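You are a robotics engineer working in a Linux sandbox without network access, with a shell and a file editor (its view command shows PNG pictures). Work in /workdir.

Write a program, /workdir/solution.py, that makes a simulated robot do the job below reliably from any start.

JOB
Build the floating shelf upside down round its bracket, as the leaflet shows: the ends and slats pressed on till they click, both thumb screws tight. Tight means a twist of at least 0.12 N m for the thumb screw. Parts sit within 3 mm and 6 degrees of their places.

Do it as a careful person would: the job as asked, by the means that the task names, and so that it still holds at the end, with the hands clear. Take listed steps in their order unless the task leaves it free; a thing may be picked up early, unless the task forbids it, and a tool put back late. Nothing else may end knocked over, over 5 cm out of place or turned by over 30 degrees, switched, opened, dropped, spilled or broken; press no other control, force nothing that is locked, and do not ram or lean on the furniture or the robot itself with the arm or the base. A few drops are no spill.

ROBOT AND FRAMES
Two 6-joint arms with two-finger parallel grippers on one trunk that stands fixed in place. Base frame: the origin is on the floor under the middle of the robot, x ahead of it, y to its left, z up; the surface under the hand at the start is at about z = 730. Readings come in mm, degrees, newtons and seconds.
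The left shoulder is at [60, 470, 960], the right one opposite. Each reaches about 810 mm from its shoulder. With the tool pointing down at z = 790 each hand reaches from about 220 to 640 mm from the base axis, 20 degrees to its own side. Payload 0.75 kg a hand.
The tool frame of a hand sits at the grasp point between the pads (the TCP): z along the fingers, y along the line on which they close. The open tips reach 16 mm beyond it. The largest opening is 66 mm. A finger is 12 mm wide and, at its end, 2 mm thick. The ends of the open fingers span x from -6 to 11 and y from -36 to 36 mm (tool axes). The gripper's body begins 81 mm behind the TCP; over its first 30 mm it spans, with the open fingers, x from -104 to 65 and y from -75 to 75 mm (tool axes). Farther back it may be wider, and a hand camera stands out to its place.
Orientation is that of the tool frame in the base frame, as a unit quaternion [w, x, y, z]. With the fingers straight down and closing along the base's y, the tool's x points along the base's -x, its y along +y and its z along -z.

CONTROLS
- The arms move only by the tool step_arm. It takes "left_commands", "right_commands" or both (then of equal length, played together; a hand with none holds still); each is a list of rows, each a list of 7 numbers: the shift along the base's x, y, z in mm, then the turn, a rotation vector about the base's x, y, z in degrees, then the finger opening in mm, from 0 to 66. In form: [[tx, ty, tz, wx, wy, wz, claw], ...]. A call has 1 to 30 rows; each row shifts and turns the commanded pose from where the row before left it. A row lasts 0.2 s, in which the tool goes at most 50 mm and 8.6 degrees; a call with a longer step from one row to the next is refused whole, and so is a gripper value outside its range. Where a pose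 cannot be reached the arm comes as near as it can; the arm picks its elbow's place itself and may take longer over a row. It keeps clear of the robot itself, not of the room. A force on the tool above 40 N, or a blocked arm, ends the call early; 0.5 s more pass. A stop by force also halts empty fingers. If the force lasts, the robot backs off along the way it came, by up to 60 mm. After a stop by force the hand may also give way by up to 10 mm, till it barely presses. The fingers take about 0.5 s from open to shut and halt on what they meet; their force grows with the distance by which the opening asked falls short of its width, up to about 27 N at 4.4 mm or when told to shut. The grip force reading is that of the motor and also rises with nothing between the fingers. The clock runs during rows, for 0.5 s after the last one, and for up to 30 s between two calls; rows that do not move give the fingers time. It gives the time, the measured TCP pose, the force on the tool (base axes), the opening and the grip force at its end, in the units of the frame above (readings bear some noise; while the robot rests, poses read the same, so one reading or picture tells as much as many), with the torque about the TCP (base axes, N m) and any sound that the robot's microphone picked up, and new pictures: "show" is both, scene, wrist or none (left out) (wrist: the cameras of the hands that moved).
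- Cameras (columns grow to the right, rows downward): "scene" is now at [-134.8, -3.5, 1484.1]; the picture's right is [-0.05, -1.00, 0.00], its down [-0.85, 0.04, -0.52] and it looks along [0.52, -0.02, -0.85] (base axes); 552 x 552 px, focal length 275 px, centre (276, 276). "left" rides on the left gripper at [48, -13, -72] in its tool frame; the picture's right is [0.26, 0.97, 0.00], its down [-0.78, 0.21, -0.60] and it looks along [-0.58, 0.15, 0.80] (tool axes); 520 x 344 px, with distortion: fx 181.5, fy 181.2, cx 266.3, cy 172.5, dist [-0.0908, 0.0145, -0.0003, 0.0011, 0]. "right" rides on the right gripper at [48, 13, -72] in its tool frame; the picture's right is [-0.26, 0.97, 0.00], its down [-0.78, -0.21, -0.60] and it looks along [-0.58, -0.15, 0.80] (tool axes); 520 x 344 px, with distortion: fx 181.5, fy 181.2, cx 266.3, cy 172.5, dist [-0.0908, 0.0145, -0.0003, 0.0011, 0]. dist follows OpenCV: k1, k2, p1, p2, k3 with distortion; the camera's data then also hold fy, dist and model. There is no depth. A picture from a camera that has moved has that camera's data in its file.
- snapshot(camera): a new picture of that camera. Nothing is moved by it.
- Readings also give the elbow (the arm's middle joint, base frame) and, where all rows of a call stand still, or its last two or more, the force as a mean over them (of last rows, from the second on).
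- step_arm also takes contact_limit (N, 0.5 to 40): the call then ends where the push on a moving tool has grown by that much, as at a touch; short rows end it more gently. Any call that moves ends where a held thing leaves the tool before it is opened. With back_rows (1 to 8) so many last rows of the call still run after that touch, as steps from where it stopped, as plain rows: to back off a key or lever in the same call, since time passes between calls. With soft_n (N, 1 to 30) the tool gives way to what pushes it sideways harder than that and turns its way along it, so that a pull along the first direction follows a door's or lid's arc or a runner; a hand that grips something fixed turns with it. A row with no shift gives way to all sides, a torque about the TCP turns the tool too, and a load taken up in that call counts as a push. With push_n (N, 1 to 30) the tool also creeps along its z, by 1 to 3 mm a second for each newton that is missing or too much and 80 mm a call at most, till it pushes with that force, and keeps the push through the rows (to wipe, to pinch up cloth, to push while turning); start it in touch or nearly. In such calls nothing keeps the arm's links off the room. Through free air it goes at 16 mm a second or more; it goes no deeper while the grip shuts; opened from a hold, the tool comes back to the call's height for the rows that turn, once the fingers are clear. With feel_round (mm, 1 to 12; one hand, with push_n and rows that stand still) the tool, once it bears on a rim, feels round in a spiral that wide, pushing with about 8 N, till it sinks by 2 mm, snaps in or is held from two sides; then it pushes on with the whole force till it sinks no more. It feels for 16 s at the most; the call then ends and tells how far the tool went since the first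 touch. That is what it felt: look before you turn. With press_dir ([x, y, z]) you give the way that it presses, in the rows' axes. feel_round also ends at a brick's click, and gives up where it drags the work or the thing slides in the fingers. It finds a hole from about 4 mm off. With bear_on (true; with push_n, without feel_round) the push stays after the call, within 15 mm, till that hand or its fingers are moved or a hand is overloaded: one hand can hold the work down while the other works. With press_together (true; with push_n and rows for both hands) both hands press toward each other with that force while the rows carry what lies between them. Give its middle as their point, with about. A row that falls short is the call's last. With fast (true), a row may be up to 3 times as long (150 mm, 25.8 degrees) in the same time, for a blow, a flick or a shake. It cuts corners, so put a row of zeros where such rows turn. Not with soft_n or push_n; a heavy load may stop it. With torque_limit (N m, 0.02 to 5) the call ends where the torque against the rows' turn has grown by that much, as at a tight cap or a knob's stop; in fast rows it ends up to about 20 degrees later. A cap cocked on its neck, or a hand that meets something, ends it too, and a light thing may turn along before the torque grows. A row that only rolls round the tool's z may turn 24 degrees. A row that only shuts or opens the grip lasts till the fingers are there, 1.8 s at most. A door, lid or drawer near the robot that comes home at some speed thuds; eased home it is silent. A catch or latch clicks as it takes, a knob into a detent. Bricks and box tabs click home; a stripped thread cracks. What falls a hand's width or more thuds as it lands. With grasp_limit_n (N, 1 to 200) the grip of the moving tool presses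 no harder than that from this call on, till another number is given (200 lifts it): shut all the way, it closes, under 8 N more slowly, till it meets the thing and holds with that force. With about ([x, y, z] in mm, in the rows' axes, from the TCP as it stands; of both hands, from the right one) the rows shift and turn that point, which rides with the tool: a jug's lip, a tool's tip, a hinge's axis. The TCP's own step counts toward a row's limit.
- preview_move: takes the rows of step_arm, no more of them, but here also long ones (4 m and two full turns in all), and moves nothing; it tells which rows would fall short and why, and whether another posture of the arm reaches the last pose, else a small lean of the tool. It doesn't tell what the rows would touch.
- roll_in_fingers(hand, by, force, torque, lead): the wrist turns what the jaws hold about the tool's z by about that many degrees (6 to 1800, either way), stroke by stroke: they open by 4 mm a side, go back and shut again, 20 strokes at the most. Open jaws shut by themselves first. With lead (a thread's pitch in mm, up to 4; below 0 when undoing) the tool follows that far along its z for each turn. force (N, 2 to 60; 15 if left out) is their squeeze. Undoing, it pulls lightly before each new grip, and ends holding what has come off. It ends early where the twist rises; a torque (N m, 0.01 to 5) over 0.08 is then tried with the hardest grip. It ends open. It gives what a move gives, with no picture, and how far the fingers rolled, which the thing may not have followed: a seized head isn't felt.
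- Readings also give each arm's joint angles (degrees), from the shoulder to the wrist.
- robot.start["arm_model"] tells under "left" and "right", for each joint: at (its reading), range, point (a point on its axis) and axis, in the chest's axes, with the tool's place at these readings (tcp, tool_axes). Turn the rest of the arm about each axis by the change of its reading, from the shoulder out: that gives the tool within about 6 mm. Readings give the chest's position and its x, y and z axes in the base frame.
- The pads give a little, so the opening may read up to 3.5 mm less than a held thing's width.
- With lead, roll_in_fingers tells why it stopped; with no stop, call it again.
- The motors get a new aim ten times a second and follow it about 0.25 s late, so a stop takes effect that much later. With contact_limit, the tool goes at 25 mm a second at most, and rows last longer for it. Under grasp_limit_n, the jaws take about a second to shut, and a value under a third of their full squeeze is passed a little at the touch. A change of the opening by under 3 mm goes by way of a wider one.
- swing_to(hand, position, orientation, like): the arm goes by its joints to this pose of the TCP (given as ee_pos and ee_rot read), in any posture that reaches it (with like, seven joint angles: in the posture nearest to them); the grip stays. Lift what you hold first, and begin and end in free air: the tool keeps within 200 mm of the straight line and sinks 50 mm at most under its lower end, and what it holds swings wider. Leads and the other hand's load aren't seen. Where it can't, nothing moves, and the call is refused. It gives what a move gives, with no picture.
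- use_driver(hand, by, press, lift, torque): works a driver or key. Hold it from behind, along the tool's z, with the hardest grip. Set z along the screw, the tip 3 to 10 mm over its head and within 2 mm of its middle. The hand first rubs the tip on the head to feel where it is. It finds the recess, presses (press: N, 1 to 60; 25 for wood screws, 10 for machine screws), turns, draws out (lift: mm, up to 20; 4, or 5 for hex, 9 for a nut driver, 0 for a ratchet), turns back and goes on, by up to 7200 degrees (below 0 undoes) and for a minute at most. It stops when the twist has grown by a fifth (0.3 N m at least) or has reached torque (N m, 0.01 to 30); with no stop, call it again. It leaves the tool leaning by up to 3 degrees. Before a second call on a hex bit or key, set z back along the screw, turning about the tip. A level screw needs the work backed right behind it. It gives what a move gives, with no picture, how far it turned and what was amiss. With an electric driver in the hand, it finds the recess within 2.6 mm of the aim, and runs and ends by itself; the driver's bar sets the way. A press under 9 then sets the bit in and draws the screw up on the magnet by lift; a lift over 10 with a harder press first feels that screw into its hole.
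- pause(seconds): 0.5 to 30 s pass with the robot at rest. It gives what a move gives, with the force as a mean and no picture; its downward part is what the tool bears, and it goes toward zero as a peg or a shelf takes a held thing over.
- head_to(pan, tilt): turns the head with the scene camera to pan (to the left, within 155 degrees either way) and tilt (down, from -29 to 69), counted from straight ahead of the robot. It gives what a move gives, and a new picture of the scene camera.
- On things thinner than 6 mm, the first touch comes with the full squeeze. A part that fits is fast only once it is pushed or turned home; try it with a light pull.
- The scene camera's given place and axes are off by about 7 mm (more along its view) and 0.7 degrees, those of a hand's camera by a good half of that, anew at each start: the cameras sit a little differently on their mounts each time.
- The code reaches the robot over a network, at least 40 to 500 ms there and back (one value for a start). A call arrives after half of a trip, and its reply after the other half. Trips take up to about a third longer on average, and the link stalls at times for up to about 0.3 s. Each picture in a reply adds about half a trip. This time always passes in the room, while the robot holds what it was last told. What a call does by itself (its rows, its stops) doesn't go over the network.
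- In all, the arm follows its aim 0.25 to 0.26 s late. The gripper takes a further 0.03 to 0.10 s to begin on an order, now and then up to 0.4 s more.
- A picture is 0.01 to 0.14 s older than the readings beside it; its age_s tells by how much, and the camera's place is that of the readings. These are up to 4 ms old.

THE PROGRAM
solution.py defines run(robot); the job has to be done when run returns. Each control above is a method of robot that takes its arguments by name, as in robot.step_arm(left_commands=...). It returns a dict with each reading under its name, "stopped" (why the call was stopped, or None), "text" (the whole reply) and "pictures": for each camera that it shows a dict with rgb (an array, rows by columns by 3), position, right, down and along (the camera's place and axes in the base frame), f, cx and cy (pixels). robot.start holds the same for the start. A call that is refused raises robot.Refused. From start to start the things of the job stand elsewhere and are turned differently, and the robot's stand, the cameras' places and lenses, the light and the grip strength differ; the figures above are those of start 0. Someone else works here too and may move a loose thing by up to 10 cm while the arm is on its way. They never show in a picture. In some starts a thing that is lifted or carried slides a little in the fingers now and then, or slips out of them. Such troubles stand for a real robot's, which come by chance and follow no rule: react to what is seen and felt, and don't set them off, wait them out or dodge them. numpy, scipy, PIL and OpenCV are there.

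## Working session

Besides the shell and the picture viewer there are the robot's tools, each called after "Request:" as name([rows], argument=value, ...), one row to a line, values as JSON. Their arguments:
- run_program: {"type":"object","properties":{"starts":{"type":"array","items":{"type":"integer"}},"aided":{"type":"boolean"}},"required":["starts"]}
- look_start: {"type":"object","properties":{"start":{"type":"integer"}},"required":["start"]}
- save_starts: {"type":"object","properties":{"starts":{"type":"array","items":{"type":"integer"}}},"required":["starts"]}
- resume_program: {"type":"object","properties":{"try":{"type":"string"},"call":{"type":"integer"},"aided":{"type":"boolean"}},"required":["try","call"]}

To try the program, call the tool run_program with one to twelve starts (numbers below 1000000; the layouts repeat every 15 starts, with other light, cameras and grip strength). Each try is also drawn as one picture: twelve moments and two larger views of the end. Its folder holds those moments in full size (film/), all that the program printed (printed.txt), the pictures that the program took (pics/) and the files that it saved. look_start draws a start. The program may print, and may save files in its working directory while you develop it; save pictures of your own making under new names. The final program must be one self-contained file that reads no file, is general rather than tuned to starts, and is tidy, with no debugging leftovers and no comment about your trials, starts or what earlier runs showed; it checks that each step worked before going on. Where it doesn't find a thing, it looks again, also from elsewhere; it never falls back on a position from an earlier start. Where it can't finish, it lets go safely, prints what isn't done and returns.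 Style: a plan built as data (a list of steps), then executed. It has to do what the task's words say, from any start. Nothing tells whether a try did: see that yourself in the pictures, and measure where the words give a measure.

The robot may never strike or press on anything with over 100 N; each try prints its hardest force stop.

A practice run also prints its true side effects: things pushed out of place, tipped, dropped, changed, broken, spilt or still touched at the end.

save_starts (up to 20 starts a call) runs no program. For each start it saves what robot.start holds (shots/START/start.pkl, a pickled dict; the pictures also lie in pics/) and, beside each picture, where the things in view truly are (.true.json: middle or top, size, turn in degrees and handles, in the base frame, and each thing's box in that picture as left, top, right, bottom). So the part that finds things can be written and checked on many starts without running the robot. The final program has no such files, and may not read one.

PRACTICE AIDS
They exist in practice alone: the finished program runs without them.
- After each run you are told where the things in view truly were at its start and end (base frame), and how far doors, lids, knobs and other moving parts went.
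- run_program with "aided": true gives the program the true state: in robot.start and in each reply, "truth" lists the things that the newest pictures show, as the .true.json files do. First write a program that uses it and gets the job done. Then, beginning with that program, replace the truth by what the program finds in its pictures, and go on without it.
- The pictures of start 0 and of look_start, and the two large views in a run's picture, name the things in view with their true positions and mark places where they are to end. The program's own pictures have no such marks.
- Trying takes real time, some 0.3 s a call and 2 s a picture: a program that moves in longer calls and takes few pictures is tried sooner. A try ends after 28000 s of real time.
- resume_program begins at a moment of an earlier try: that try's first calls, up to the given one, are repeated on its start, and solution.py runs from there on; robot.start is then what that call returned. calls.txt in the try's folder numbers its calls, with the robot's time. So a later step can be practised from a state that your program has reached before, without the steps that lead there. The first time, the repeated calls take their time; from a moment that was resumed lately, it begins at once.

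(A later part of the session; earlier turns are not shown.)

```bash
cd /workdir; cat src/a_math.py src/b_shapes.py src/c_parts.py src/d_vision.py
```

```text
"""Builds the floating shelf upside down round its bracket.

Lengths are in mm and angles in degrees. A pose is a 4 x 4 matrix. Things are found by
fitting edge models to the pictures, and the same fits correct the arms' readings.
"""
import itertools
import re

import cv2
import numpy as np
from scipy.linalg import block_diag
from scipy.spatial import ConvexHull
from scipy.spatial.transform import Rotation

# ---------------------------------------------------------------- poses

X, Y, Z = np.eye(3)


def pose(rotation=None, place=(0, 0, 0)):
    result = np.eye(4)
    result[:3, 3] = place
    if rotation is not None:
        result[:3, :3] = rotation
    return result


def shift(x=0.0, y=0.0, z=0.0):
    return pose(None, (x, y, z))


def rotation_of(vector):
    """The rotation matrix of a rotation vector."""
    x, y, z = np.radians(vector)
    angle = np.sqrt(x * x + y * y + z * z) + 1e-12
    k = np.array([[0, -z, y], [z, 0, -x], [-y, x, 0]]) / angle
    return np.eye(3) + np.sin(angle) * k + (1 - np.cos(angle)) * k @ k


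def vector_of(matrix):
    return Rotation.from_matrix(matrix[:3, :3]).as_rotvec(degrees=True)


def turn(axis, angle):
    return pose(rotation_of(axis * angle))


def inverse(a):
    return pose(a[:3, :3].T, -a[:3, :3].T @ a[:3, 3])


def carry(a, points):
    return np.asarray(points, float) @ a[:3, :3].T + a[:3, 3]


def twist(step):
    return pose(rotation_of(step[3:]), step[:3])


def gap(a, b):
    """The shift and turn, in a's own axes, that lead from pose a to pose b."""
    step = inverse(a) @ b
    return np.r_[step[:3, 3], vector_of(step)]


def moved(a, step):
    """Pose a shifted along the base's axes."""
    return pose(None, step) @ a


def norm(v):
    return np.linalg.norm(v, axis=-1)


def unit(v):
    return v / (norm(v)[..., None] + 1e-12)


def heading(a):
    return np.degrees(np.arctan2(a[1, 0], a[0, 0]))


def between(a, b, share):
    """The pose at that share of the straight way from a to b."""
    return a @ twist(gap(a, b) * share)


def squared(matrix):
    """The rotation nearest to a matrix."""
    u, _, v = np.linalg.svd(matrix)
    return u @ v


class Link:
    """A pose that a fit may change. A chain of links places a thing or a camera."""

    def __init__(self, value):
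        self.value = np.array(value, float)


def end_of(chain):
    result = np.eye(4)
    for link in chain:
        result = result @ link.value
    return result


# ---------------------------------------------------------------- shapes

EDGE_STEP = 2.0


def corners(box):
    return np.array(list(itertools.product(box[0:2], box[2:4], box[4:6])), float)


def ring(x, y, z, radius, count=16):
    angles = np.arange(count) * 2 * np.pi / count
    return np.c_[x + radius * np.cos(angles), y + radius * np.sin(angles), np.full(count, z)]


def outline(points):
    return list(zip(points, np.roll(points, -1, 0)))


def carve(boxes, cuts):
    """The edges and the filled cells of a union of boxes less some other boxes."""
    every = np.array(list(boxes) + list(cuts), float)
    ticks = [np.unique(every[:, 2 * k:2 * k + 2]) for k in range(3)]
    middles = np.stack(np.meshgrid(*[(t[1:] + t[:-1]) / 2 for t in ticks], indexing="ij"), -1)
    inside = [((middles > box[::2]) & (middles < box[1::2])).all(-1) for box in every]
    filled = np.any(inside[:len(boxes)], 0) & ~np.any(inside[len(boxes):], 0)
    edges = []
    for k in range(3):
        u, v = [axis for axis in range(3) if axis != k]
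        cells = np.pad(np.moveaxis(filled, k, 2), 1).astype(int)
        creased = (cells[1:, 1:] + cells[:-1, 1:] + cells[1:, :-1] + cells[:-1, :-1]) % 2
        changes = np.diff(creased, axis=2)
        for (i, j, first), (_, _, last) in zip(np.argwhere(changes > 0), np.argwhere(changes < 0)):
            ends = np.zeros((2, 3))
            ends[:, u], ends[:, v], ends[:, k] = ticks[u][i], ticks[v][j], ticks[k][[first, last]]
            edges.append(ends)
    solids, left = [], filled.copy()
    while left.any():
        low = np.argwhere(left)[0]
        high = low + 1
        for k in range(3):
            while high[k] < filled.shape[k]:
                wider = high + np.eye(3, dtype=int)[k]
                if not filled[tuple(map(slice, low, wider))].all():
                    break
                high = wider
        left[tuple(map(slice, low, high))] = False
        solids.append([ticks[k][i] for k in range(3) for i in (low[k], high[k])])
    return edges, solids


class Shape:
    """Edges to look for, and convex solids that hide edges and stand in the way.

    Boxes and cuts are (x0, x1, y0, y1, z0, z1), pins (x, y, radius, z0, z1), holes
    (x, y, z, radius), lines pairs of points and hulls lists of points.
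    """

    def __init__(self, boxes=(), cuts=(), pins=(), holes=(), lines=(), hulls=()):
        edges, cells = carve(boxes, cuts) if boxes else ([], [])
        edges += list(lines)
        hulls = [np.array(hull, float) for hull in hulls] + [corners(cell) for cell in cells]
        for x, y, radius, low, high in pins:
            hulls.append(np.r_[ring(x, y, low, radius), ring(x, y, high, radius)])
            edges += outline(ring(x, y, low, radius)) + outline(ring(x, y, high, radius))
        for hole in holes:
            edges += outline(ring(*hole, 12))
        self.pins, self.edges, self.hulls = pins, np.array(edges, float).reshape(-1, 2, 3), hulls
        self.points, self.steps, self.owners = self.sample(self.edges)
        self.corners = np.concatenate(hulls)
        self.low, self.high = self.corners.min(0), self.corners.max(0)
        faces = [np.unique(ConvexHull(hull).equations.round(6), axis=0) for hull in hulls]
        most = max(map(len, faces))
        self.planes = np.array([np.resize(face, (most, 4)) for face in faces], np.float32)

    @staticmethod
    def sample(edges):
        spans = edges[:, 1] - edges[:, 0]
        counts = np.maximum(1, np.round(norm(spans) / EDGE_STEP)).astype(int)
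        which = np.repeat(np.arange(len(edges)), counts)
        place = np.arange(counts.sum()) - np.repeat(np.cumsum(counts) - counts, counts) + 0.5
        steps = (spans / counts[:, None])[which]
        return edges[which, 0] + steps * place[:, None], steps, which

    def marks(self, eye):
        """Points on the edges and on the pins' outlines as seen from eye, their steps and their edges."""
        if not self.pins:
            return self.points, self.steps, self.owners
        sides = []
        for x, y, radius, low, high in self.pins:
            away = eye[:2] - (x, y)
            spread = np.arccos(min(1.0, radius / (norm(away) + 1e-9)))
            for angle in np.arctan2(away[1], away[0]) + np.array([spread, -spread]):
                u, v = x + radius * np.cos(angle), y + radius * np.sin(angle)
                sides.append([(u, v, low), (u, v, high)])
        points, steps, owners = self.sample(np.array(sides))
        return np.r_[self.points, points], np.r_[self.steps, steps], np.r_[self.owners, owners + len(self.edges)]

    def hides(self, eye, points, grow=-0.1):
        """Whether the shape lies between the eye and each of the points."""
        rays = points - eye + 1e-9
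        first, second = (self.low - 2 - eye) / rays, (self.high + 2 - eye) / rays
        result = (np.minimum(first, second).max(1).clip(0) < np.maximum(first, second).min(1).clip(None, 1))
        if result.any():
            normals = self.planes[..., :3]
            start = normals @ eye.astype(np.float32) + self.planes[..., 3] - grow
            rate = np.tensordot(rays[result].astype(np.float32), normals, (1, 2))
            crossing = -start / np.where(rate == 0, 1e-9, rate)
            enter = np.where(rate < 0, crossing, 0).max(2).clip(0)
            leave = np.where(rate >= 0, crossing, 1).min(2).clip(None, 1)
            result[result] = (enter < leave).any(1)
        return result

    def clearance(self, points):
        """A lower bound of each point's distance from the shape, below zero inside it."""
        result = np.maximum(self.low - points, points - self.high).max(1)
        near = result < 25
        if near.any():
            heights = np.tensordot(points[near].astype(np.float32), self.planes[..., :3], (1, 2))
            result[near] = (heights + self.planes[..., 3]).max(2).min(1)
        return result


# ---------------------------------------------------------------- the parts
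# Each part's origin is the middle of its foot, with x along its length and z up. The panel,
# the bracket and the board have y along their length and x away from the robot.

TABLE_Z, BOARD_Z = 730.0, 739.0
GROOVES, DOWELS, ARMS = (-60, 0, 60), (-163, 163), (-110, 110)

FITTINGS = [(128, 160, 265, 385, 0, 24), (-82, -72, -130, 130, 0, 8.5), (-115, -105, -388, -198, 0, 12),
            (105, 115, -388, -198, 0, 12)]
BOARD = Shape([(-175, 175, -400, 400, -9, 0), *FITTINGS], holes=[(144, 295, 24, 3.5), (144, 355, 24, 3.5)])
PANEL = Shape([(-60, 60, -170, 170, 0, 10), (52, 60, -170, 170, 10, 48)],
              [(-52.4, 44.4, y - 6.35, y + 6.35, 5, 11) for y in GROOVES],
              pins=[(x, y, 3, 10, 16) for x in (-39, 31) for y in DOWELS])
RIB = Shape([(-48, 48, -6, 6, 0, 37)], [(-6.5, 6.5, -7, 7, 21, 38)])
SPAR = Shape([(-150, 150, -6, 6, 0, 32)], [(x - 6.6, x + 6.6, -7, 7, -1, 17.7) for x in GROOVES]
             + [(x - 8.4, x + 8.4, -7, 7, 8.2, 25) for x in ARMS])
END = Shape([(-55.6, 55.6, -7, 7, 0, 32)], pins=[(x, 0, 3, 32, 36.5) for x in (-28, 28)])
BRACKET = Shape([(-50, -46, -152, 152, 0, 31)] + [(-46, 50, y - 7.5, y + 7.5, 8.5, 23.5) for y in ARMS],
                holes=[(-23.5, y, 23.5, 4.2) for y in ARMS])
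SLAT = Shape([(-170, 170, -27.5, 27.5, 0, 6)], holes=[(x, 0, 6, 3.3) for x in DOWELS])
DRILLED = Shape([(-170, 170, -27.5, 27.5, 0, 6)],
                holes=[(x, 0, 6, 3.3) for x in DOWELS] + [(x, 0, 6, r) for x in ARMS for r in (3, 6.5)])
SCREW = Shape(pins=[(0, 0, 2.5, 0, 20), (0, 0, 11.2, 20, 31)])

# A finger's own axes are the tool's x, the tool's z, and outward from its pad.
FINGER = Shape(
    lines=[((-1.25, 16.35, 0), (-23.57, -45.66, 6.22)), ((-1.25, 16.0, 0.07), (8.3, 16.38, 0)),
           ((8.38, 16.64, 1.87), (17.84, -29.73, 22.06))],
    hulls=[[(-1.2, 16, 0.1), (8.2, 16, 0.1), (-1.2, 16, 1.8), (8.2, 16, 1.8), (-26, -53, 7), (-26, -53, 16),
            (15, -38, 5.5), (20, -42, 26), (-12, -57, 27), (15, -57, 7)],
           np.r_[ring(21, -50, 7, 7.5, 8), ring(21, -50, 26, 7.5, 8)], corners((-16, 19.5, -82, -56, 7, 27))])


def finger_pose(side, opening):
    return pose(np.array([[1, 0, 0], [0, 0, side], [0, 1, 0]]), (0, side * opening / 2, 0))
# ---------------------------------------------------------------- fitting edge models to pictures

MARK_SPACING = 4.0
EDGE_WORTH = 24.0


class Body:
    """A shape at the end of a chain of links."""

    def __init__(self, shape, chain, grow=-0.1):
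        self.shape, self.chain, self.grow = shape, tuple(chain), grow

    @property
    def pose(self):
        return end_of(self.chain)


class View:
    """A picture, the chain of links that places its camera, and the bodies that it may show."""

    def __init__(self, picture, chain, bodies):
        self.rgb, self.chain, self.bodies = picture["rgb"], tuple(chain), list(bodies)
        self.focal = np.array([picture["f"], picture.get("fy", picture["f"])])
        self.centre = np.array([picture["cx"], picture["cy"]]) - 0.5
        self.dist = np.array(picture.get("dist", np.zeros(5)), float)
        self.size = np.array(self.rgb.shape[1::-1])
        self._slopes = None

    @property
    def pose(self):
        return end_of(self.chain)

    @property
    def slopes(self):
        """Colour gradients along x and y, and the brightness against which they count."""
        if self._slopes is None:
            image = cv2.GaussianBlur(self.rgb.astype(np.float32), (0, 0), 0.6)
            scale = 1 / (cv2.GaussianBlur(image.mean(2), (0, 0), 3) + 40)
            self._slopes = (cv2.Scharr(image, -1, 1, 0) / 32, cv2.Scharr(image, -1, 0, 1) / 32, scale)
        return self._slopes

    def project(self, local):
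        """The pixels of points given in the camera's frame."""
        depth = np.maximum(local[..., 2], 1.0)
        x, y = local[..., 0] / depth, local[..., 1] / depth
        k1, k2, p1, p2, k3 = self.dist
        r2 = np.minimum(x * x + y * y, 6)
        gain = 1 + r2 * (k1 + r2 * (k2 + r2 * k3))
        return np.stack([x * gain + 2 * p1 * x * y + p2 * (r2 + 2 * x * x),
                         y * gain + p1 * (r2 + 2 * y * y) + 2 * p2 * x * y], -1) * self.focal + self.centre

    def pixels(self, points):
        return self.project(carry(inverse(self.pose), points))

    def rays(self, pixels):
        """The directions, in the base frame, in which these pixels look."""
        matrix = np.array([[self.focal[0], 0, self.centre[0]], [0, self.focal[1], self.centre[1]], [0, 0, 1]])
        flat = cv2.undistortPoints(np.array(pixels, float).reshape(-1, 1, 2), matrix, self.dist)[:, 0]
        return unit(np.c_[flat, np.ones(len(flat))]) @ self.pose[:3, :3].T

    def sees(self, points, own=None, border=3):
        """Whether each point is in the picture with no body in front of it."""
        camera = self.pose
        local = carry(inverse(camera), points)
        pixels = self.project(local)
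        seen = (local[:, 2] > 12) & (pixels > border).all(1) & (pixels < self.size - 1 - border).all(1)
        for body in self.bodies:
            if seen.any():
                back = inverse(body.pose)
                grow = -0.1 if body is own else body.grow
                seen[seen] = ~body.shape.hides(carry(back, camera[:3, 3]), carry(back, points[seen]), grow)
        return seen

    def profiles(self, pixels, normals, reach):
        """How strongly an edge runs across each normal, at each pixel's distance along it."""
        along_x, along_y, scale = self.slopes
        offsets = np.arange(-reach, reach + 1, dtype=np.float32)
        line = (pixels[:, None] + normals[:, None] * offsets[:, None]).astype(np.float32)
        tangent = (normals[:, None, ::-1] * (-1, 1)).astype(np.float32)
        grids = [line + tangent * side for side in (-1.5, 0, 1.5)]
        gx = sum(cv2.remap(along_x, grid, None, cv2.INTER_LINEAR) for grid in grids) / 3
        gy = sum(cv2.remap(along_y, grid, None, cv2.INTER_LINEAR) for grid in grids) / 3
        nx, ny = normals[:, None, :1], normals[:, None, 1:]
        across, along = norm(gx * nx + gy * ny), norm(gy * nx - gx * ny)
        return np.maximum(across - 0.7 * along, 0), cv2.remap(scale, line, None, cv2.INTER_LINEAR)


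class Marks:
    """The points on a body's edges that a view should show, and the edges found near them."""

    def __init__(self, view, body, reach, spacing=MARK_SPACING):
        self.view, self.body = view, body
        place, camera = body.pose, view.pose
        points, steps, owners = body.shape.marks(carry(inverse(place), camera[:3, 3]))
        relative = inverse(camera) @ place
        ends = [view.project(carry(relative, points + steps * side)) for side in (-0.5, 0.5)]
        run = ends[1] - ends[0]
        keep = np.diff(np.floor(np.cumsum(np.minimum(norm(run), spacing)) / spacing + 1e-6), prepend=0) > 0
        keep[keep] = view.sees(carry(place, points[keep]), body)
        self.points, self.count, self.reach = points[keep], int(keep.sum()), reach
        if not self.count:
            return
        # The marks of one edge err together, so a long edge counts for little more than a short one.
        self.weights = 1 / (1 + np.bincount(owners[keep])[owners[keep]] * spacing / EDGE_WORTH)
        self.pixels = view.project(carry(relative, self.points))
        self.normals = unit(run[keep][:, ::-1] * (-1, 1))
        power, scale = view.profiles(self.pixels, self.normals, reach + 1)
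        before, middle, after = power[:, :-2], power[:, 1:-1], power[:, 2:]
        peak = (middle > before) & (middle >= after)
        self.offsets = np.arange(-reach, reach + 1) + peak * (after - before) / (
            2 * np.maximum(2 * middle - before - after, 1e-6))
        contrast = (middle * scale[:, 1:-1]) ** 2
        self.strength = peak * contrast / (contrast + 0.045 ** 2)

    def linearise(self, columns):
        """Each mark's shift along its normal so far, and its rate for each free link."""
        camera = self.view.pose
        world = carry(self.body.pose, self.points)
        local = carry(inverse(camera), world)
        here = self.view.project(local)
        slope = np.stack([((self.view.project(local + 0.01 * axis) - here) * self.normals).sum(1)
                          for axis in (X, Y, Z)], 1) * 100 @ camera[:3, :3].T
        rates = np.zeros((self.count, 6 * len(columns)))
        for chain, sign in ((self.body.chain, 1), (self.view.chain, -1)):
            frame = np.eye(4)
            for link in chain:
                frame = frame @ link.value
                if link in columns:
                    pull = slope @ frame[:3, :3]
                    lever = np.radians(np.cross(carry(inverse(frame), world), pull))
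                    rates[:, 6 * columns[link]:6 * columns[link] + 6] += sign * np.c_[pull, lever]
        return ((here - self.pixels) * self.normals).sum(1), rates

    def match(self, position, blur):
        """The miss to the likeliest edge for each mark, and the trust in it."""
        misses = self.offsets - position[:, None]
        weights = self.strength * np.exp(-0.5 * (misses / blur) ** 2)
        rows, best = np.arange(self.count), weights.argmax(1)
        return misses[rows, best], weights[rows, best] / (weights.sum(1) + 0.3)


def gather(views, bodies, reach, spacing=MARK_SPACING):
    found = [Marks(view, body, reach, spacing) for view in views for body in view.bodies
             if bodies is None or body in bodies]
    return [marks for marks in found if marks.count]


def agreement(views, body):
    """The share of a body's visible edge marks that lie on edges, and their number."""
    found = gather(views, [body], 2)
    hits = sum((marks.strength * np.exp(-0.5 * (marks.offsets / 1.2) ** 4)).max(1) @ marks.weights for marks in found)
    return hits / (sum(marks.weights.sum() for marks in found) + 1e-9), sum(marks.count for marks in found)


def as_matrix(spread):
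    """A spread is six standard deviations, or a matrix whose columns are the likely steps."""
    spread = np.array(spread, float)
    return spread if spread.ndim == 2 else np.diag(spread)[:, spread > 0]


def seen_from(frame, spread):
    """A spread that is given in the axes of a frame, in those of the frame's parent."""
    axes = frame[:3, :3]
    lever = np.radians(np.cross(frame[:3, 3], axes.T).T)
    return np.block([[axes, lever], [np.zeros((3, 3)), axes]]) @ as_matrix(spread)


class Fit:
    """Moves the links of spreads (link: its spread) to where the bodies' edges fit the views."""

    def __init__(self, views, bodies, spreads):
        self.views, self.bodies = views, bodies
        self.columns = {link: k for k, link in enumerate(spreads)}
        self.priors = {link: link.value for link in spreads}
        self.scale = block_diag(*map(as_matrix, spreads.values()))
        self.guess = np.zeros(self.scale.shape[1])
        self.covariance = np.eye(len(self.guess))

    def adopt(self, guess):
        self.guess = guess
        for link, step in zip(self.columns, (self.scale @ guess).reshape(-1, 6)):
            link.value = self.priors[link] @ twist(step)

    def undo(self):
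        self.adopt(np.zeros(len(self.guess)))

    def doubt(self, link):
        """The covariance that is left for a link."""
        scale = self.scale[6 * self.columns[link]:][:6]
        return scale @ self.covariance @ scale.T

    def seek(self, links=None, bodies=None, rounds=7, tries=1200):
        """A random search that narrows down from round to round, for some links by some bodies."""
        bodies = bodies or self.bodies
        found = gather(self.views, bodies, 1, 6)
        if not found:
            return self
        chosen = np.repeat([link in (links or self.columns) for link in self.columns], 6)
        chosen = np.eye(len(self.guess))[:, self.scale[chosen].any(0)]
        rates = np.concatenate([marks.linearise(self.columns)[1] for marks in found]) @ self.scale @ chosen
        reach = int(np.clip(3 * np.percentile(norm(rates), 80), 4, 45))
        peaks = np.zeros((len(rates), 4 * reach + 5), np.float32)
        row = 0
        for marks in gather(self.views, bodies, reach, 6):
            cells = np.round(2 * (marks.offsets + reach + 1)).astype(int)
            np.add.at(peaks, (row + np.arange(marks.count)[:, None], cells), marks.strength)
            row += marks.count
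        keep = np.unique(np.linspace(0, len(rates) - 1, 500).astype(int))
        rates, peaks = rates[keep].astype(np.float32), peaks[keep]
        weights = np.concatenate([marks.weights for marks in found]).astype(np.float32)
        total, weights = weights.sum(), weights[keep] / weights[keep].sum()
        starts, free = np.arange(len(peaks)) * peaks.shape[1], chosen.shape[1]
        random = np.random.default_rng(0)
        guesses = np.r_[np.zeros((1, free)), random.normal(size=(3 * tries, free)) * 1.2]
        for blur in np.geomspace(max(reach / 9, 1.2), 0.9, rounds):
            kernel = cv2.getGaussianKernel(2 * int(6 * blur) + 1, 2 * blur).astype(np.float32)
            field = cv2.filter2D(peaks, -1, kernel.T / kernel.max(), borderType=cv2.BORDER_CONSTANT)
            field = field / (1 + 0.5 * field)
            field -= 0.6 * cv2.blur(field, (int(16 * blur) | 1, 1))
            cells = (2 * (guesses.astype(np.float32) @ rates.T + reach + 1) + 0.5).astype(int)
            scores = field.ravel()[cells.clip(0, peaks.shape[1] - 1) + starts] @ weights
            elite = guesses[np.argsort(((guesses + self.guess @ chosen) ** 2).sum(1) / (3 * total) - scores)[:tries // 20]]
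            spread = np.linalg.inv(rates.T * weights @ rates / (0.6 * blur) ** 2 + 4 * np.eye(free))
            steps = random.normal(size=(tries, free)) @ np.linalg.cholesky(spread).T
            guesses = np.r_[elite, elite[(random.random(tries) ** 2 * len(elite)).astype(int)] + steps]
        self.adopt(self.guess + chosen @ elite[0])
        return self

    def refine(self, blurs=(1.3, 0.8)):
        """Least squares on the edges nearest the marks."""
        for blur in blurs:
            found = gather(self.views, self.bodies, int(2.5 * blur + 1.5))
            for _ in range(3):
                normal, pull = np.eye(len(self.guess)), -self.guess
                for marks in found:
                    position, rates = marks.linearise(self.columns)
                    rates = rates @ self.scale
                    miss, trust = marks.match(position, blur)
                    trust = 2 * trust * marks.weights / max(blur, 0.8) ** 2
                    normal += rates.T @ (rates * trust[:, None])
                    pull += rates.T @ (miss * trust)
                self.adopt(self.guess + np.linalg.solve(normal, pull))
        self.covariance = np.linalg.inv(normal)
        return self
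```

```bash
cd /workdir; cat src/e_kinematics.py src/f_arm.py src/g_scene.py
```

```text
# ---------------------------------------------------------------- the arms' geometry

SIDES = {"left": 1, "right": -1}
UPPER_ARM, FOREARM, HAND = np.array([59.7, 0, 300.0]), 300.0, 199.7
EASY_LOW, EASY_HIGH = np.array([-120, -60, 33, -150, 14, -165]), np.array([120, 66, 160, 150, 119, 165])
DOWN = pose(np.diag([-1.0, 1, -1]))


def shoulder(hand):
    return np.array([60.0, 470.0 * SIDES[hand], 960.0])


def skeleton(hand, joints):
    """A point on each joint's axis, those axes, and the tool's pose."""
    axes, frames, frame = [], [], np.eye(3)
    for axis, angle in zip((Z, Y, Y, Z, Y, Z), joints):
        frame = frame @ rotation_of(axis * angle)
        axes.append(frame @ axis)
        frames.append(frame)
    base = shoulder(hand)
    elbow = base + frames[1] @ UPPER_ARM
    wrist = elbow + frames[2][:, 2] * FOREARM
    return np.array([base, base, elbow, wrist, wrist, wrist]), np.array(axes), pose(frame, wrist + frame[:, 2] * HAND)


def forward(hand, joints):
    return skeleton(hand, joints)[2]


def solve(hand, tool, near=None):
    """The joint angles for a tool pose or a stack of them, NaN where it is out of reach.

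    With near, they are in the posture that is nearest to those angles.
    """
    wrist = tool[..., :3, 3] - tool[..., :3, 2] * HAND - shoulder(hand)
    span, upper = norm(wrist), norm(UPPER_ARM)
    span = np.where((span > 50) & (span < upper + FOREARM), span, np.nan)
    waist = np.arctan2(wrist[..., 1], wrist[..., 0])
    slope = np.arctan2(norm(wrist[..., :2]), wrist[..., 2])
    first = slope - np.arccos((upper ** 2 + span ** 2 - FOREARM ** 2) / (2 * upper * span))
    second = slope + np.arccos((FOREARM ** 2 + span ** 2 - upper ** 2) / (2 * FOREARM * span))
    first = first - np.arctan2(UPPER_ARM[0], UPPER_ARM[2])
    across = np.stack([-np.sin(waist), np.cos(waist), 0 * waist], -1)
    along = np.stack([np.sin(second) * np.cos(waist), np.sin(second) * np.sin(waist), np.cos(second)], -1)
    rest = np.stack([np.cross(across, along), across, along], -2) @ tool[..., :3, :3]
    joints = np.degrees(np.stack([waist, first, second - first, np.arctan2(rest[..., 1, 2], rest[..., 0, 2]),
                                  np.arccos(rest[..., 2, 2].clip(-1, 1)),
                                  np.arctan2(rest[..., 2, 1], -rest[..., 2, 0])], -1))
    if near is None:
        return joints
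    both = np.array([joints, joints * (1, 1, 1, 1, -1, 1) + (0, 0, 0, 180, 0, 180)])
    both = near + (both - near + 180) % 360 - 180
    return both[norm(both - near).argmin()]


def jacobian(hand, joints):
    """The tool's shift and turn, along the base's axes, for one degree of each joint."""
    points, axes, tool = skeleton(hand, joints)
    return np.r_[np.radians(np.cross(axes, tool[:3, 3] - points)).T, axes.T]


# ---------------------------------------------------------------- moving an arm

FULL_OPENING = 66.0
ROWS_PER_CALL = 30
PLAY = np.array([0.09, 1.1, 0.3, 0.12, 0.1, 0.06])
STIFFNESS = np.array([3000, 3900, 6000, 2700, 2700, 2000])
# How wrong the readings may be: six joint angles, the shoulder's place and tilt, and a
# passing error at the tool that is forgotten as the arm moves on.
ERROR_SPREAD = np.array([1.0, 0.2, 0.4, 2.2, 1.6, 2.2, 12, 12, 4, 0.2, 0.25, 0.4, 0.4, 0.5, 0.1, 0.1, 0.1])
PASSING = slice(11, 17)


class Trouble(Exception):
    """A step did not work as planned."""


def tool_reading(reply, hand):
    w, x, y, z = reply[hand + "_ee_rot"]
    return pose(Rotation.from_quat([x, y, z, w]).as_matrix(), reply[hand + "_ee_pos"])


def camera_reading(picture):
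    return pose(squared(np.stack([picture["right"], picture["down"], picture["along"]], 1)), picture["position"])


class Arm:
    """One arm. Poses that go in and out are true ones: the readings' errors are allowed for."""

    def __init__(self, robot, hand):
        self.robot, self.hand, self.other = robot, hand, None
        self.errors, self.doubt = np.zeros(len(ERROR_SPREAD)), np.diag(ERROR_SPREAD ** 2)
        self.mount = Link(inverse(tool_reading(robot.start, hand)) @ camera_reading(robot.start["pictures"][hand]))
        self.joints, self.held, self.clicks = None, None, 0
        self.read(robot.start)
        self.aim, self.wound, self.opening = self.joints, np.zeros(6), FULL_OPENING

    def true_pose(self, joints, errors=None):
        errors = self.errors if errors is None else errors
        return self.footing(errors) @ forward(self.hand, joints + errors[:6]) @ twist(errors[PASSING])

    def footing(self, errors):
        return shift(*shoulder(self.hand)) @ twist(np.r_[errors[6:11], 0]) @ shift(*-shoulder(self.hand))

    def joints_for(self, target, near=None):
        plain = inverse(self.footing(self.errors)) @ target @ inverse(twist(self.errors[PASSING]))
        return solve(self.hand, plain, near) - self.errors[:6]

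    @property
    def pose(self):
        return self.link.value

    def read(self, reply):
        sign = -SIDES[self.hand]
        rough = np.delete(reply[self.hand + "_joint angles"], 2) * (sign, 1, 1, sign, 1, sign)
        joints = solve(self.hand, tool_reading(reply, self.hand), rough)
        joints = rough if np.isnan(joints).any() else joints
        if self.joints is not None:
            keep = np.ones(len(ERROR_SPREAD))
            keep[PASSING] = np.exp(-norm(joints - self.joints) / 40)
            self.errors = self.errors * keep
            self.doubt = self.doubt * np.outer(keep, keep) + np.diag(ERROR_SPREAD ** 2 * (1 - keep ** 2))
        self.joints, self.link = joints, Link(self.true_pose(joints))
        self.width, self.squeeze = reply[self.hand + "_gripper_width"], reply[self.hand + "_grip_force"]

    def call(self, control, **options):
        self.reply = getattr(self.robot, control)(**options)
        self.read(self.reply)
        self.other.read(self.reply)
        self.clicks += len(re.findall(r"snap|click", "".join(re.findall(r"heard:.*", self.reply["text"]))))
        return self.reply

    def error_rates(self):
        here = self.true_pose(self.joints)
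        return np.array([gap(here, self.true_pose(self.joints, self.errors + step * 0.01)) * 100
                         for step in np.eye(len(self.errors))]).T

    def spread(self):
        """How far the tool may be from where it is thought to be."""
        rates = self.error_rates()
        return np.linalg.cholesky(rates @ self.doubt @ rates.T + np.diag([0.1, 0.1, 0.1, 0.04, 0.04, 0.04]) ** 2)

    def learn(self, doubt):
        """Takes in where a picture has put the tool's link, and the covariance left by that picture."""
        rates, spread = self.error_rates(), self.spread()
        before = spread @ spread.T
        gain = self.doubt @ rates.T @ np.linalg.inv(before)
        self.errors = self.errors + gain @ gap(self.true_pose(self.joints), self.pose)
        self.doubt = self.doubt - gain @ (before - doubt) @ gain.T

    def send(self, aims, rest=0, **options):
        """Commands these joint angles, one row each, then some rows of rest."""
        rows, last = [], forward(self.hand, self.aim)
        for self.aim in aims:
            here = forward(self.hand, self.aim)
            step = np.r_[here[:3, 3] - last[:3, 3], vector_of(here @ inverse(last))]
            count = int(max(norm(step[:3]) / 49, norm(step[3:]) / 8.5)) + 1
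            step = np.r_[(step[:3] / count).round(1), (step[3:] / count).round(2)]
            rows += [[*map(float, step), self.opening]] * count
            last = pose(rotation_of(step[3:] * count) @ last[:3, :3], last[:3, 3] + step[:3] * count)
        rows += [[0.0] * 6 + [float(self.opening)]] * rest
        for first in range(0, len(rows), ROWS_PER_CALL):
            if self.call("step_arm", **{self.hand + "_commands": rows[first:first + ROWS_PER_CALL]}, **options)["stopped"]:
                self.aim, self.wound = self.joints, np.zeros(6)
                raise Trouble(f"the {self.hand} arm was stopped: {self.reply['stopped']}")

    def follow(self, path, rest=0, push=None, **options):
        """Goes through these joint angles, leading each joint by the play that its friction takes up.

        With push, a force and a torque about the tool, the joints' springs are wound up to give it.
        """
        if np.isnan(path).any():
            raise Trouble(f"the {self.hand} arm does not reach")
        aims, lean = [], ((self.aim - self.wound - self.joints) / PLAY).clip(-1, 1)
        self.wound = np.zeros(6)
        if push is not None:
            self.wound = jacobian(self.hand, path[-1]).T @ (push * np.repeat([np.degrees(1), 1], 3)) / STIFFNESS
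        for step, joints in zip(np.diff([self.joints, *path], axis=0), path):
            lean = (lean + step / 0.15).clip(-1, 1)
            lean[1] = 1 if self.wound[1] > 0 else lean[1]
            aims.append(joints + lean * PLAY + self.wound)
        self.send(aims, rest, **options)
        if push is None:
            self.aim = self.joints + (self.aim - self.joints).clip(-PLAY, PLAY)

    def through(self, tools, **options):
        """Goes through some poses, one row for each."""
        path = [self.joints]
        for tool in tools:
            path.append(self.joints_for(tool, path[-1]))
        self.follow(path[1:], **options)

    def glide(self, target, stride=8.0, **options):
        """Goes straight to a pose, by about a stride's length in each row."""
        step = gap(self.pose, target)
        count = int(max(norm(step[:3]) / stride, norm(step[3:]) / (stride / 2))) + 1
        self.through([between(self.pose, target, (k + 1) / count) for k in range(count)], **options)

    def miss(self, target, lever=50.0):
        """How far points that lie a lever's length from the tool are from where they should be."""
        step = gap(self.pose, target)
        return np.hypot(norm(step[:3]), lever * np.radians(norm(step[3:])))

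    def go(self, target, within=2.5, stride=8.0, lever=50.0, tries=4):
        """Goes straight to a pose and corrects till it is near enough. Tells whether it got there."""
        for _ in range(tries):
            if self.miss(target, lever) < within:
                break
            self.glide(target, stride, rest=int(self.miss(target) > 12))
        return self.miss(target, lever) < within

    def grip(self, opening, **options):
        self.opening = float(np.clip(opening, 0, FULL_OPENING))
        self.send([], rest=2, **options)
# ---------------------------------------------------------------- what is known about the bench

MOUNT_SPREAD = (2, 2, 7, 0.4, 0.4, 0.4)
PINCH = shift(3.5, 0, 10)


class Part:
    """A part that lies loose (on nothing), is held (on an arm) or sits on the panel."""

    grow = -0.1

    def __init__(self, name, shape, place):
        self.name, self.shape, self.link, self.on, self.grasp = name, shape, Link(place), None, None

    @property
    def chain(self):
        return (self.link,) if self.on is None else (self.on.link, self.link)

    @property
    def pose(self):
        return end_of(self.chain)

    @property
    def middle(self):
        return carry(self.pose, (self.shape.low + self.shape.high) / 2)

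    def put(self, place, on=None):
        self.on = on
        self.link.value = place if on is None else inverse(on.link.value) @ place

    def level_spread(self, side, angle, height=0.0, tilt=0.0):
        """A spread in the plane of the bench."""
        return seen_from(inverse(self.pose) @ shift(*self.middle), (side, side, height, tilt, tilt, angle))

    def held_spread(self, size):
        """A spread between the fingers, where a part slides and swings more than it twists."""
        spread = np.array([size, 0.2, size, 0.4 + self.grasp.droop * size, 1.5 * size, 0.4])
        return seen_from(inverse(self.link.value) @ PINCH, spread)

    def square_to_pads(self, share=1.0):
        """Takes a held part to lie flat and in the middle between the pads."""
        now, meant = inverse(self.link.value) @ PINCH, self.grasp.pose @ PINCH
        closing = meant[:3, 1]
        swing = np.degrees(np.cross(now[:3, 1], closing)) * (0 if self.grasp.droop else share)
        place = now[:3, 3] + closing * (closing @ (meant - now)[:3, 3]) * share
        self.link.value = PINCH @ inverse(pose(rotation_of(swing) @ now[:3, :3], place))


class Bench:
    """The arms, the board and the parts."""

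    def __init__(self, robot):
        self.robot, self.board, self.panel, self.parts = robot, None, None, []
        self.left, self.right = self.arms = [Arm(robot, hand) for hand in SIDES]
        self.left.other, self.right.other = self.right, self.left

    @property
    def bodies(self):
        return [self.board, *self.parts]

    def view(self, arm):
        picture = self.robot.snapshot(camera=arm.hand)["pictures"][arm.hand]
        fingers = [Body(FINGER, [arm.link, Link(finger_pose(side, arm.width))], 1.0) for side in (-1, 1)]
        view = View(picture, [arm.link, arm.mount], self.bodies + fingers)
        view.fingers = fingers
        return view

    def calibrate_camera(self, arm):
        """Finds where the camera sits on the hand, from the edges of the fingers."""
        views = []
        for opening in (10, 30, FULL_OPENING):
            arm.grip(opening)
            views.append(self.view(arm))
            views[-1].bodies = views[-1].fingers
        Fit(views, None, {arm.mount: MOUNT_SPREAD}).seek().refine((2.0, 1.3, 0.8))

    def look(self, arm, sought=None):
        """Corrects the arm and the parts by a new picture. Sought parts (part: spread) may be far off."""
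        view, sought = self.view(arm), sought or {}
        spreads = {arm.link: arm.spread()}
        for part in self.parts:
            if part in sought:
                spreads[part.link] = sought[part]
            elif part.on is None:
                spreads[part.link] = part.level_spread(0.5, 0.4)
        if arm.held:
            self.check_hold(view, arm.held)
        fit = Fit([view], [body for body in self.bodies if body is not arm.held], spreads)
        if norm(spreads[arm.link][3:]).max() > 0.4:
            fit.seek([arm.link], [body for body in fit.bodies if body not in sought])
        for part in sought:
            fit.seek([part.link], [body for body in self.parts if part.link in body.chain])
        arm.learn(fit.refine().doubt(arm.link))
        return view

    @staticmethod
    def check_hold(view, part):
        """Follows a part in the fingers, and takes it to have slid only if that fits clearly better."""
        part.square_to_pads(0.5)
        before = part.link.value
        Fit([view], [part], {part.link: part.held_spread(0.25)}).refine()
        kept, score = part.link.value, agreement([view], part)[0]
        part.link.value = before
        Fit([view], [part], {part.link: part.held_spread(2.5)}).seek()
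        Fit([view], [part], {part.link: part.held_spread(0.4)}).refine()
        if agreement([view], part)[0] < score + 0.05:
            part.link.value = kept
```

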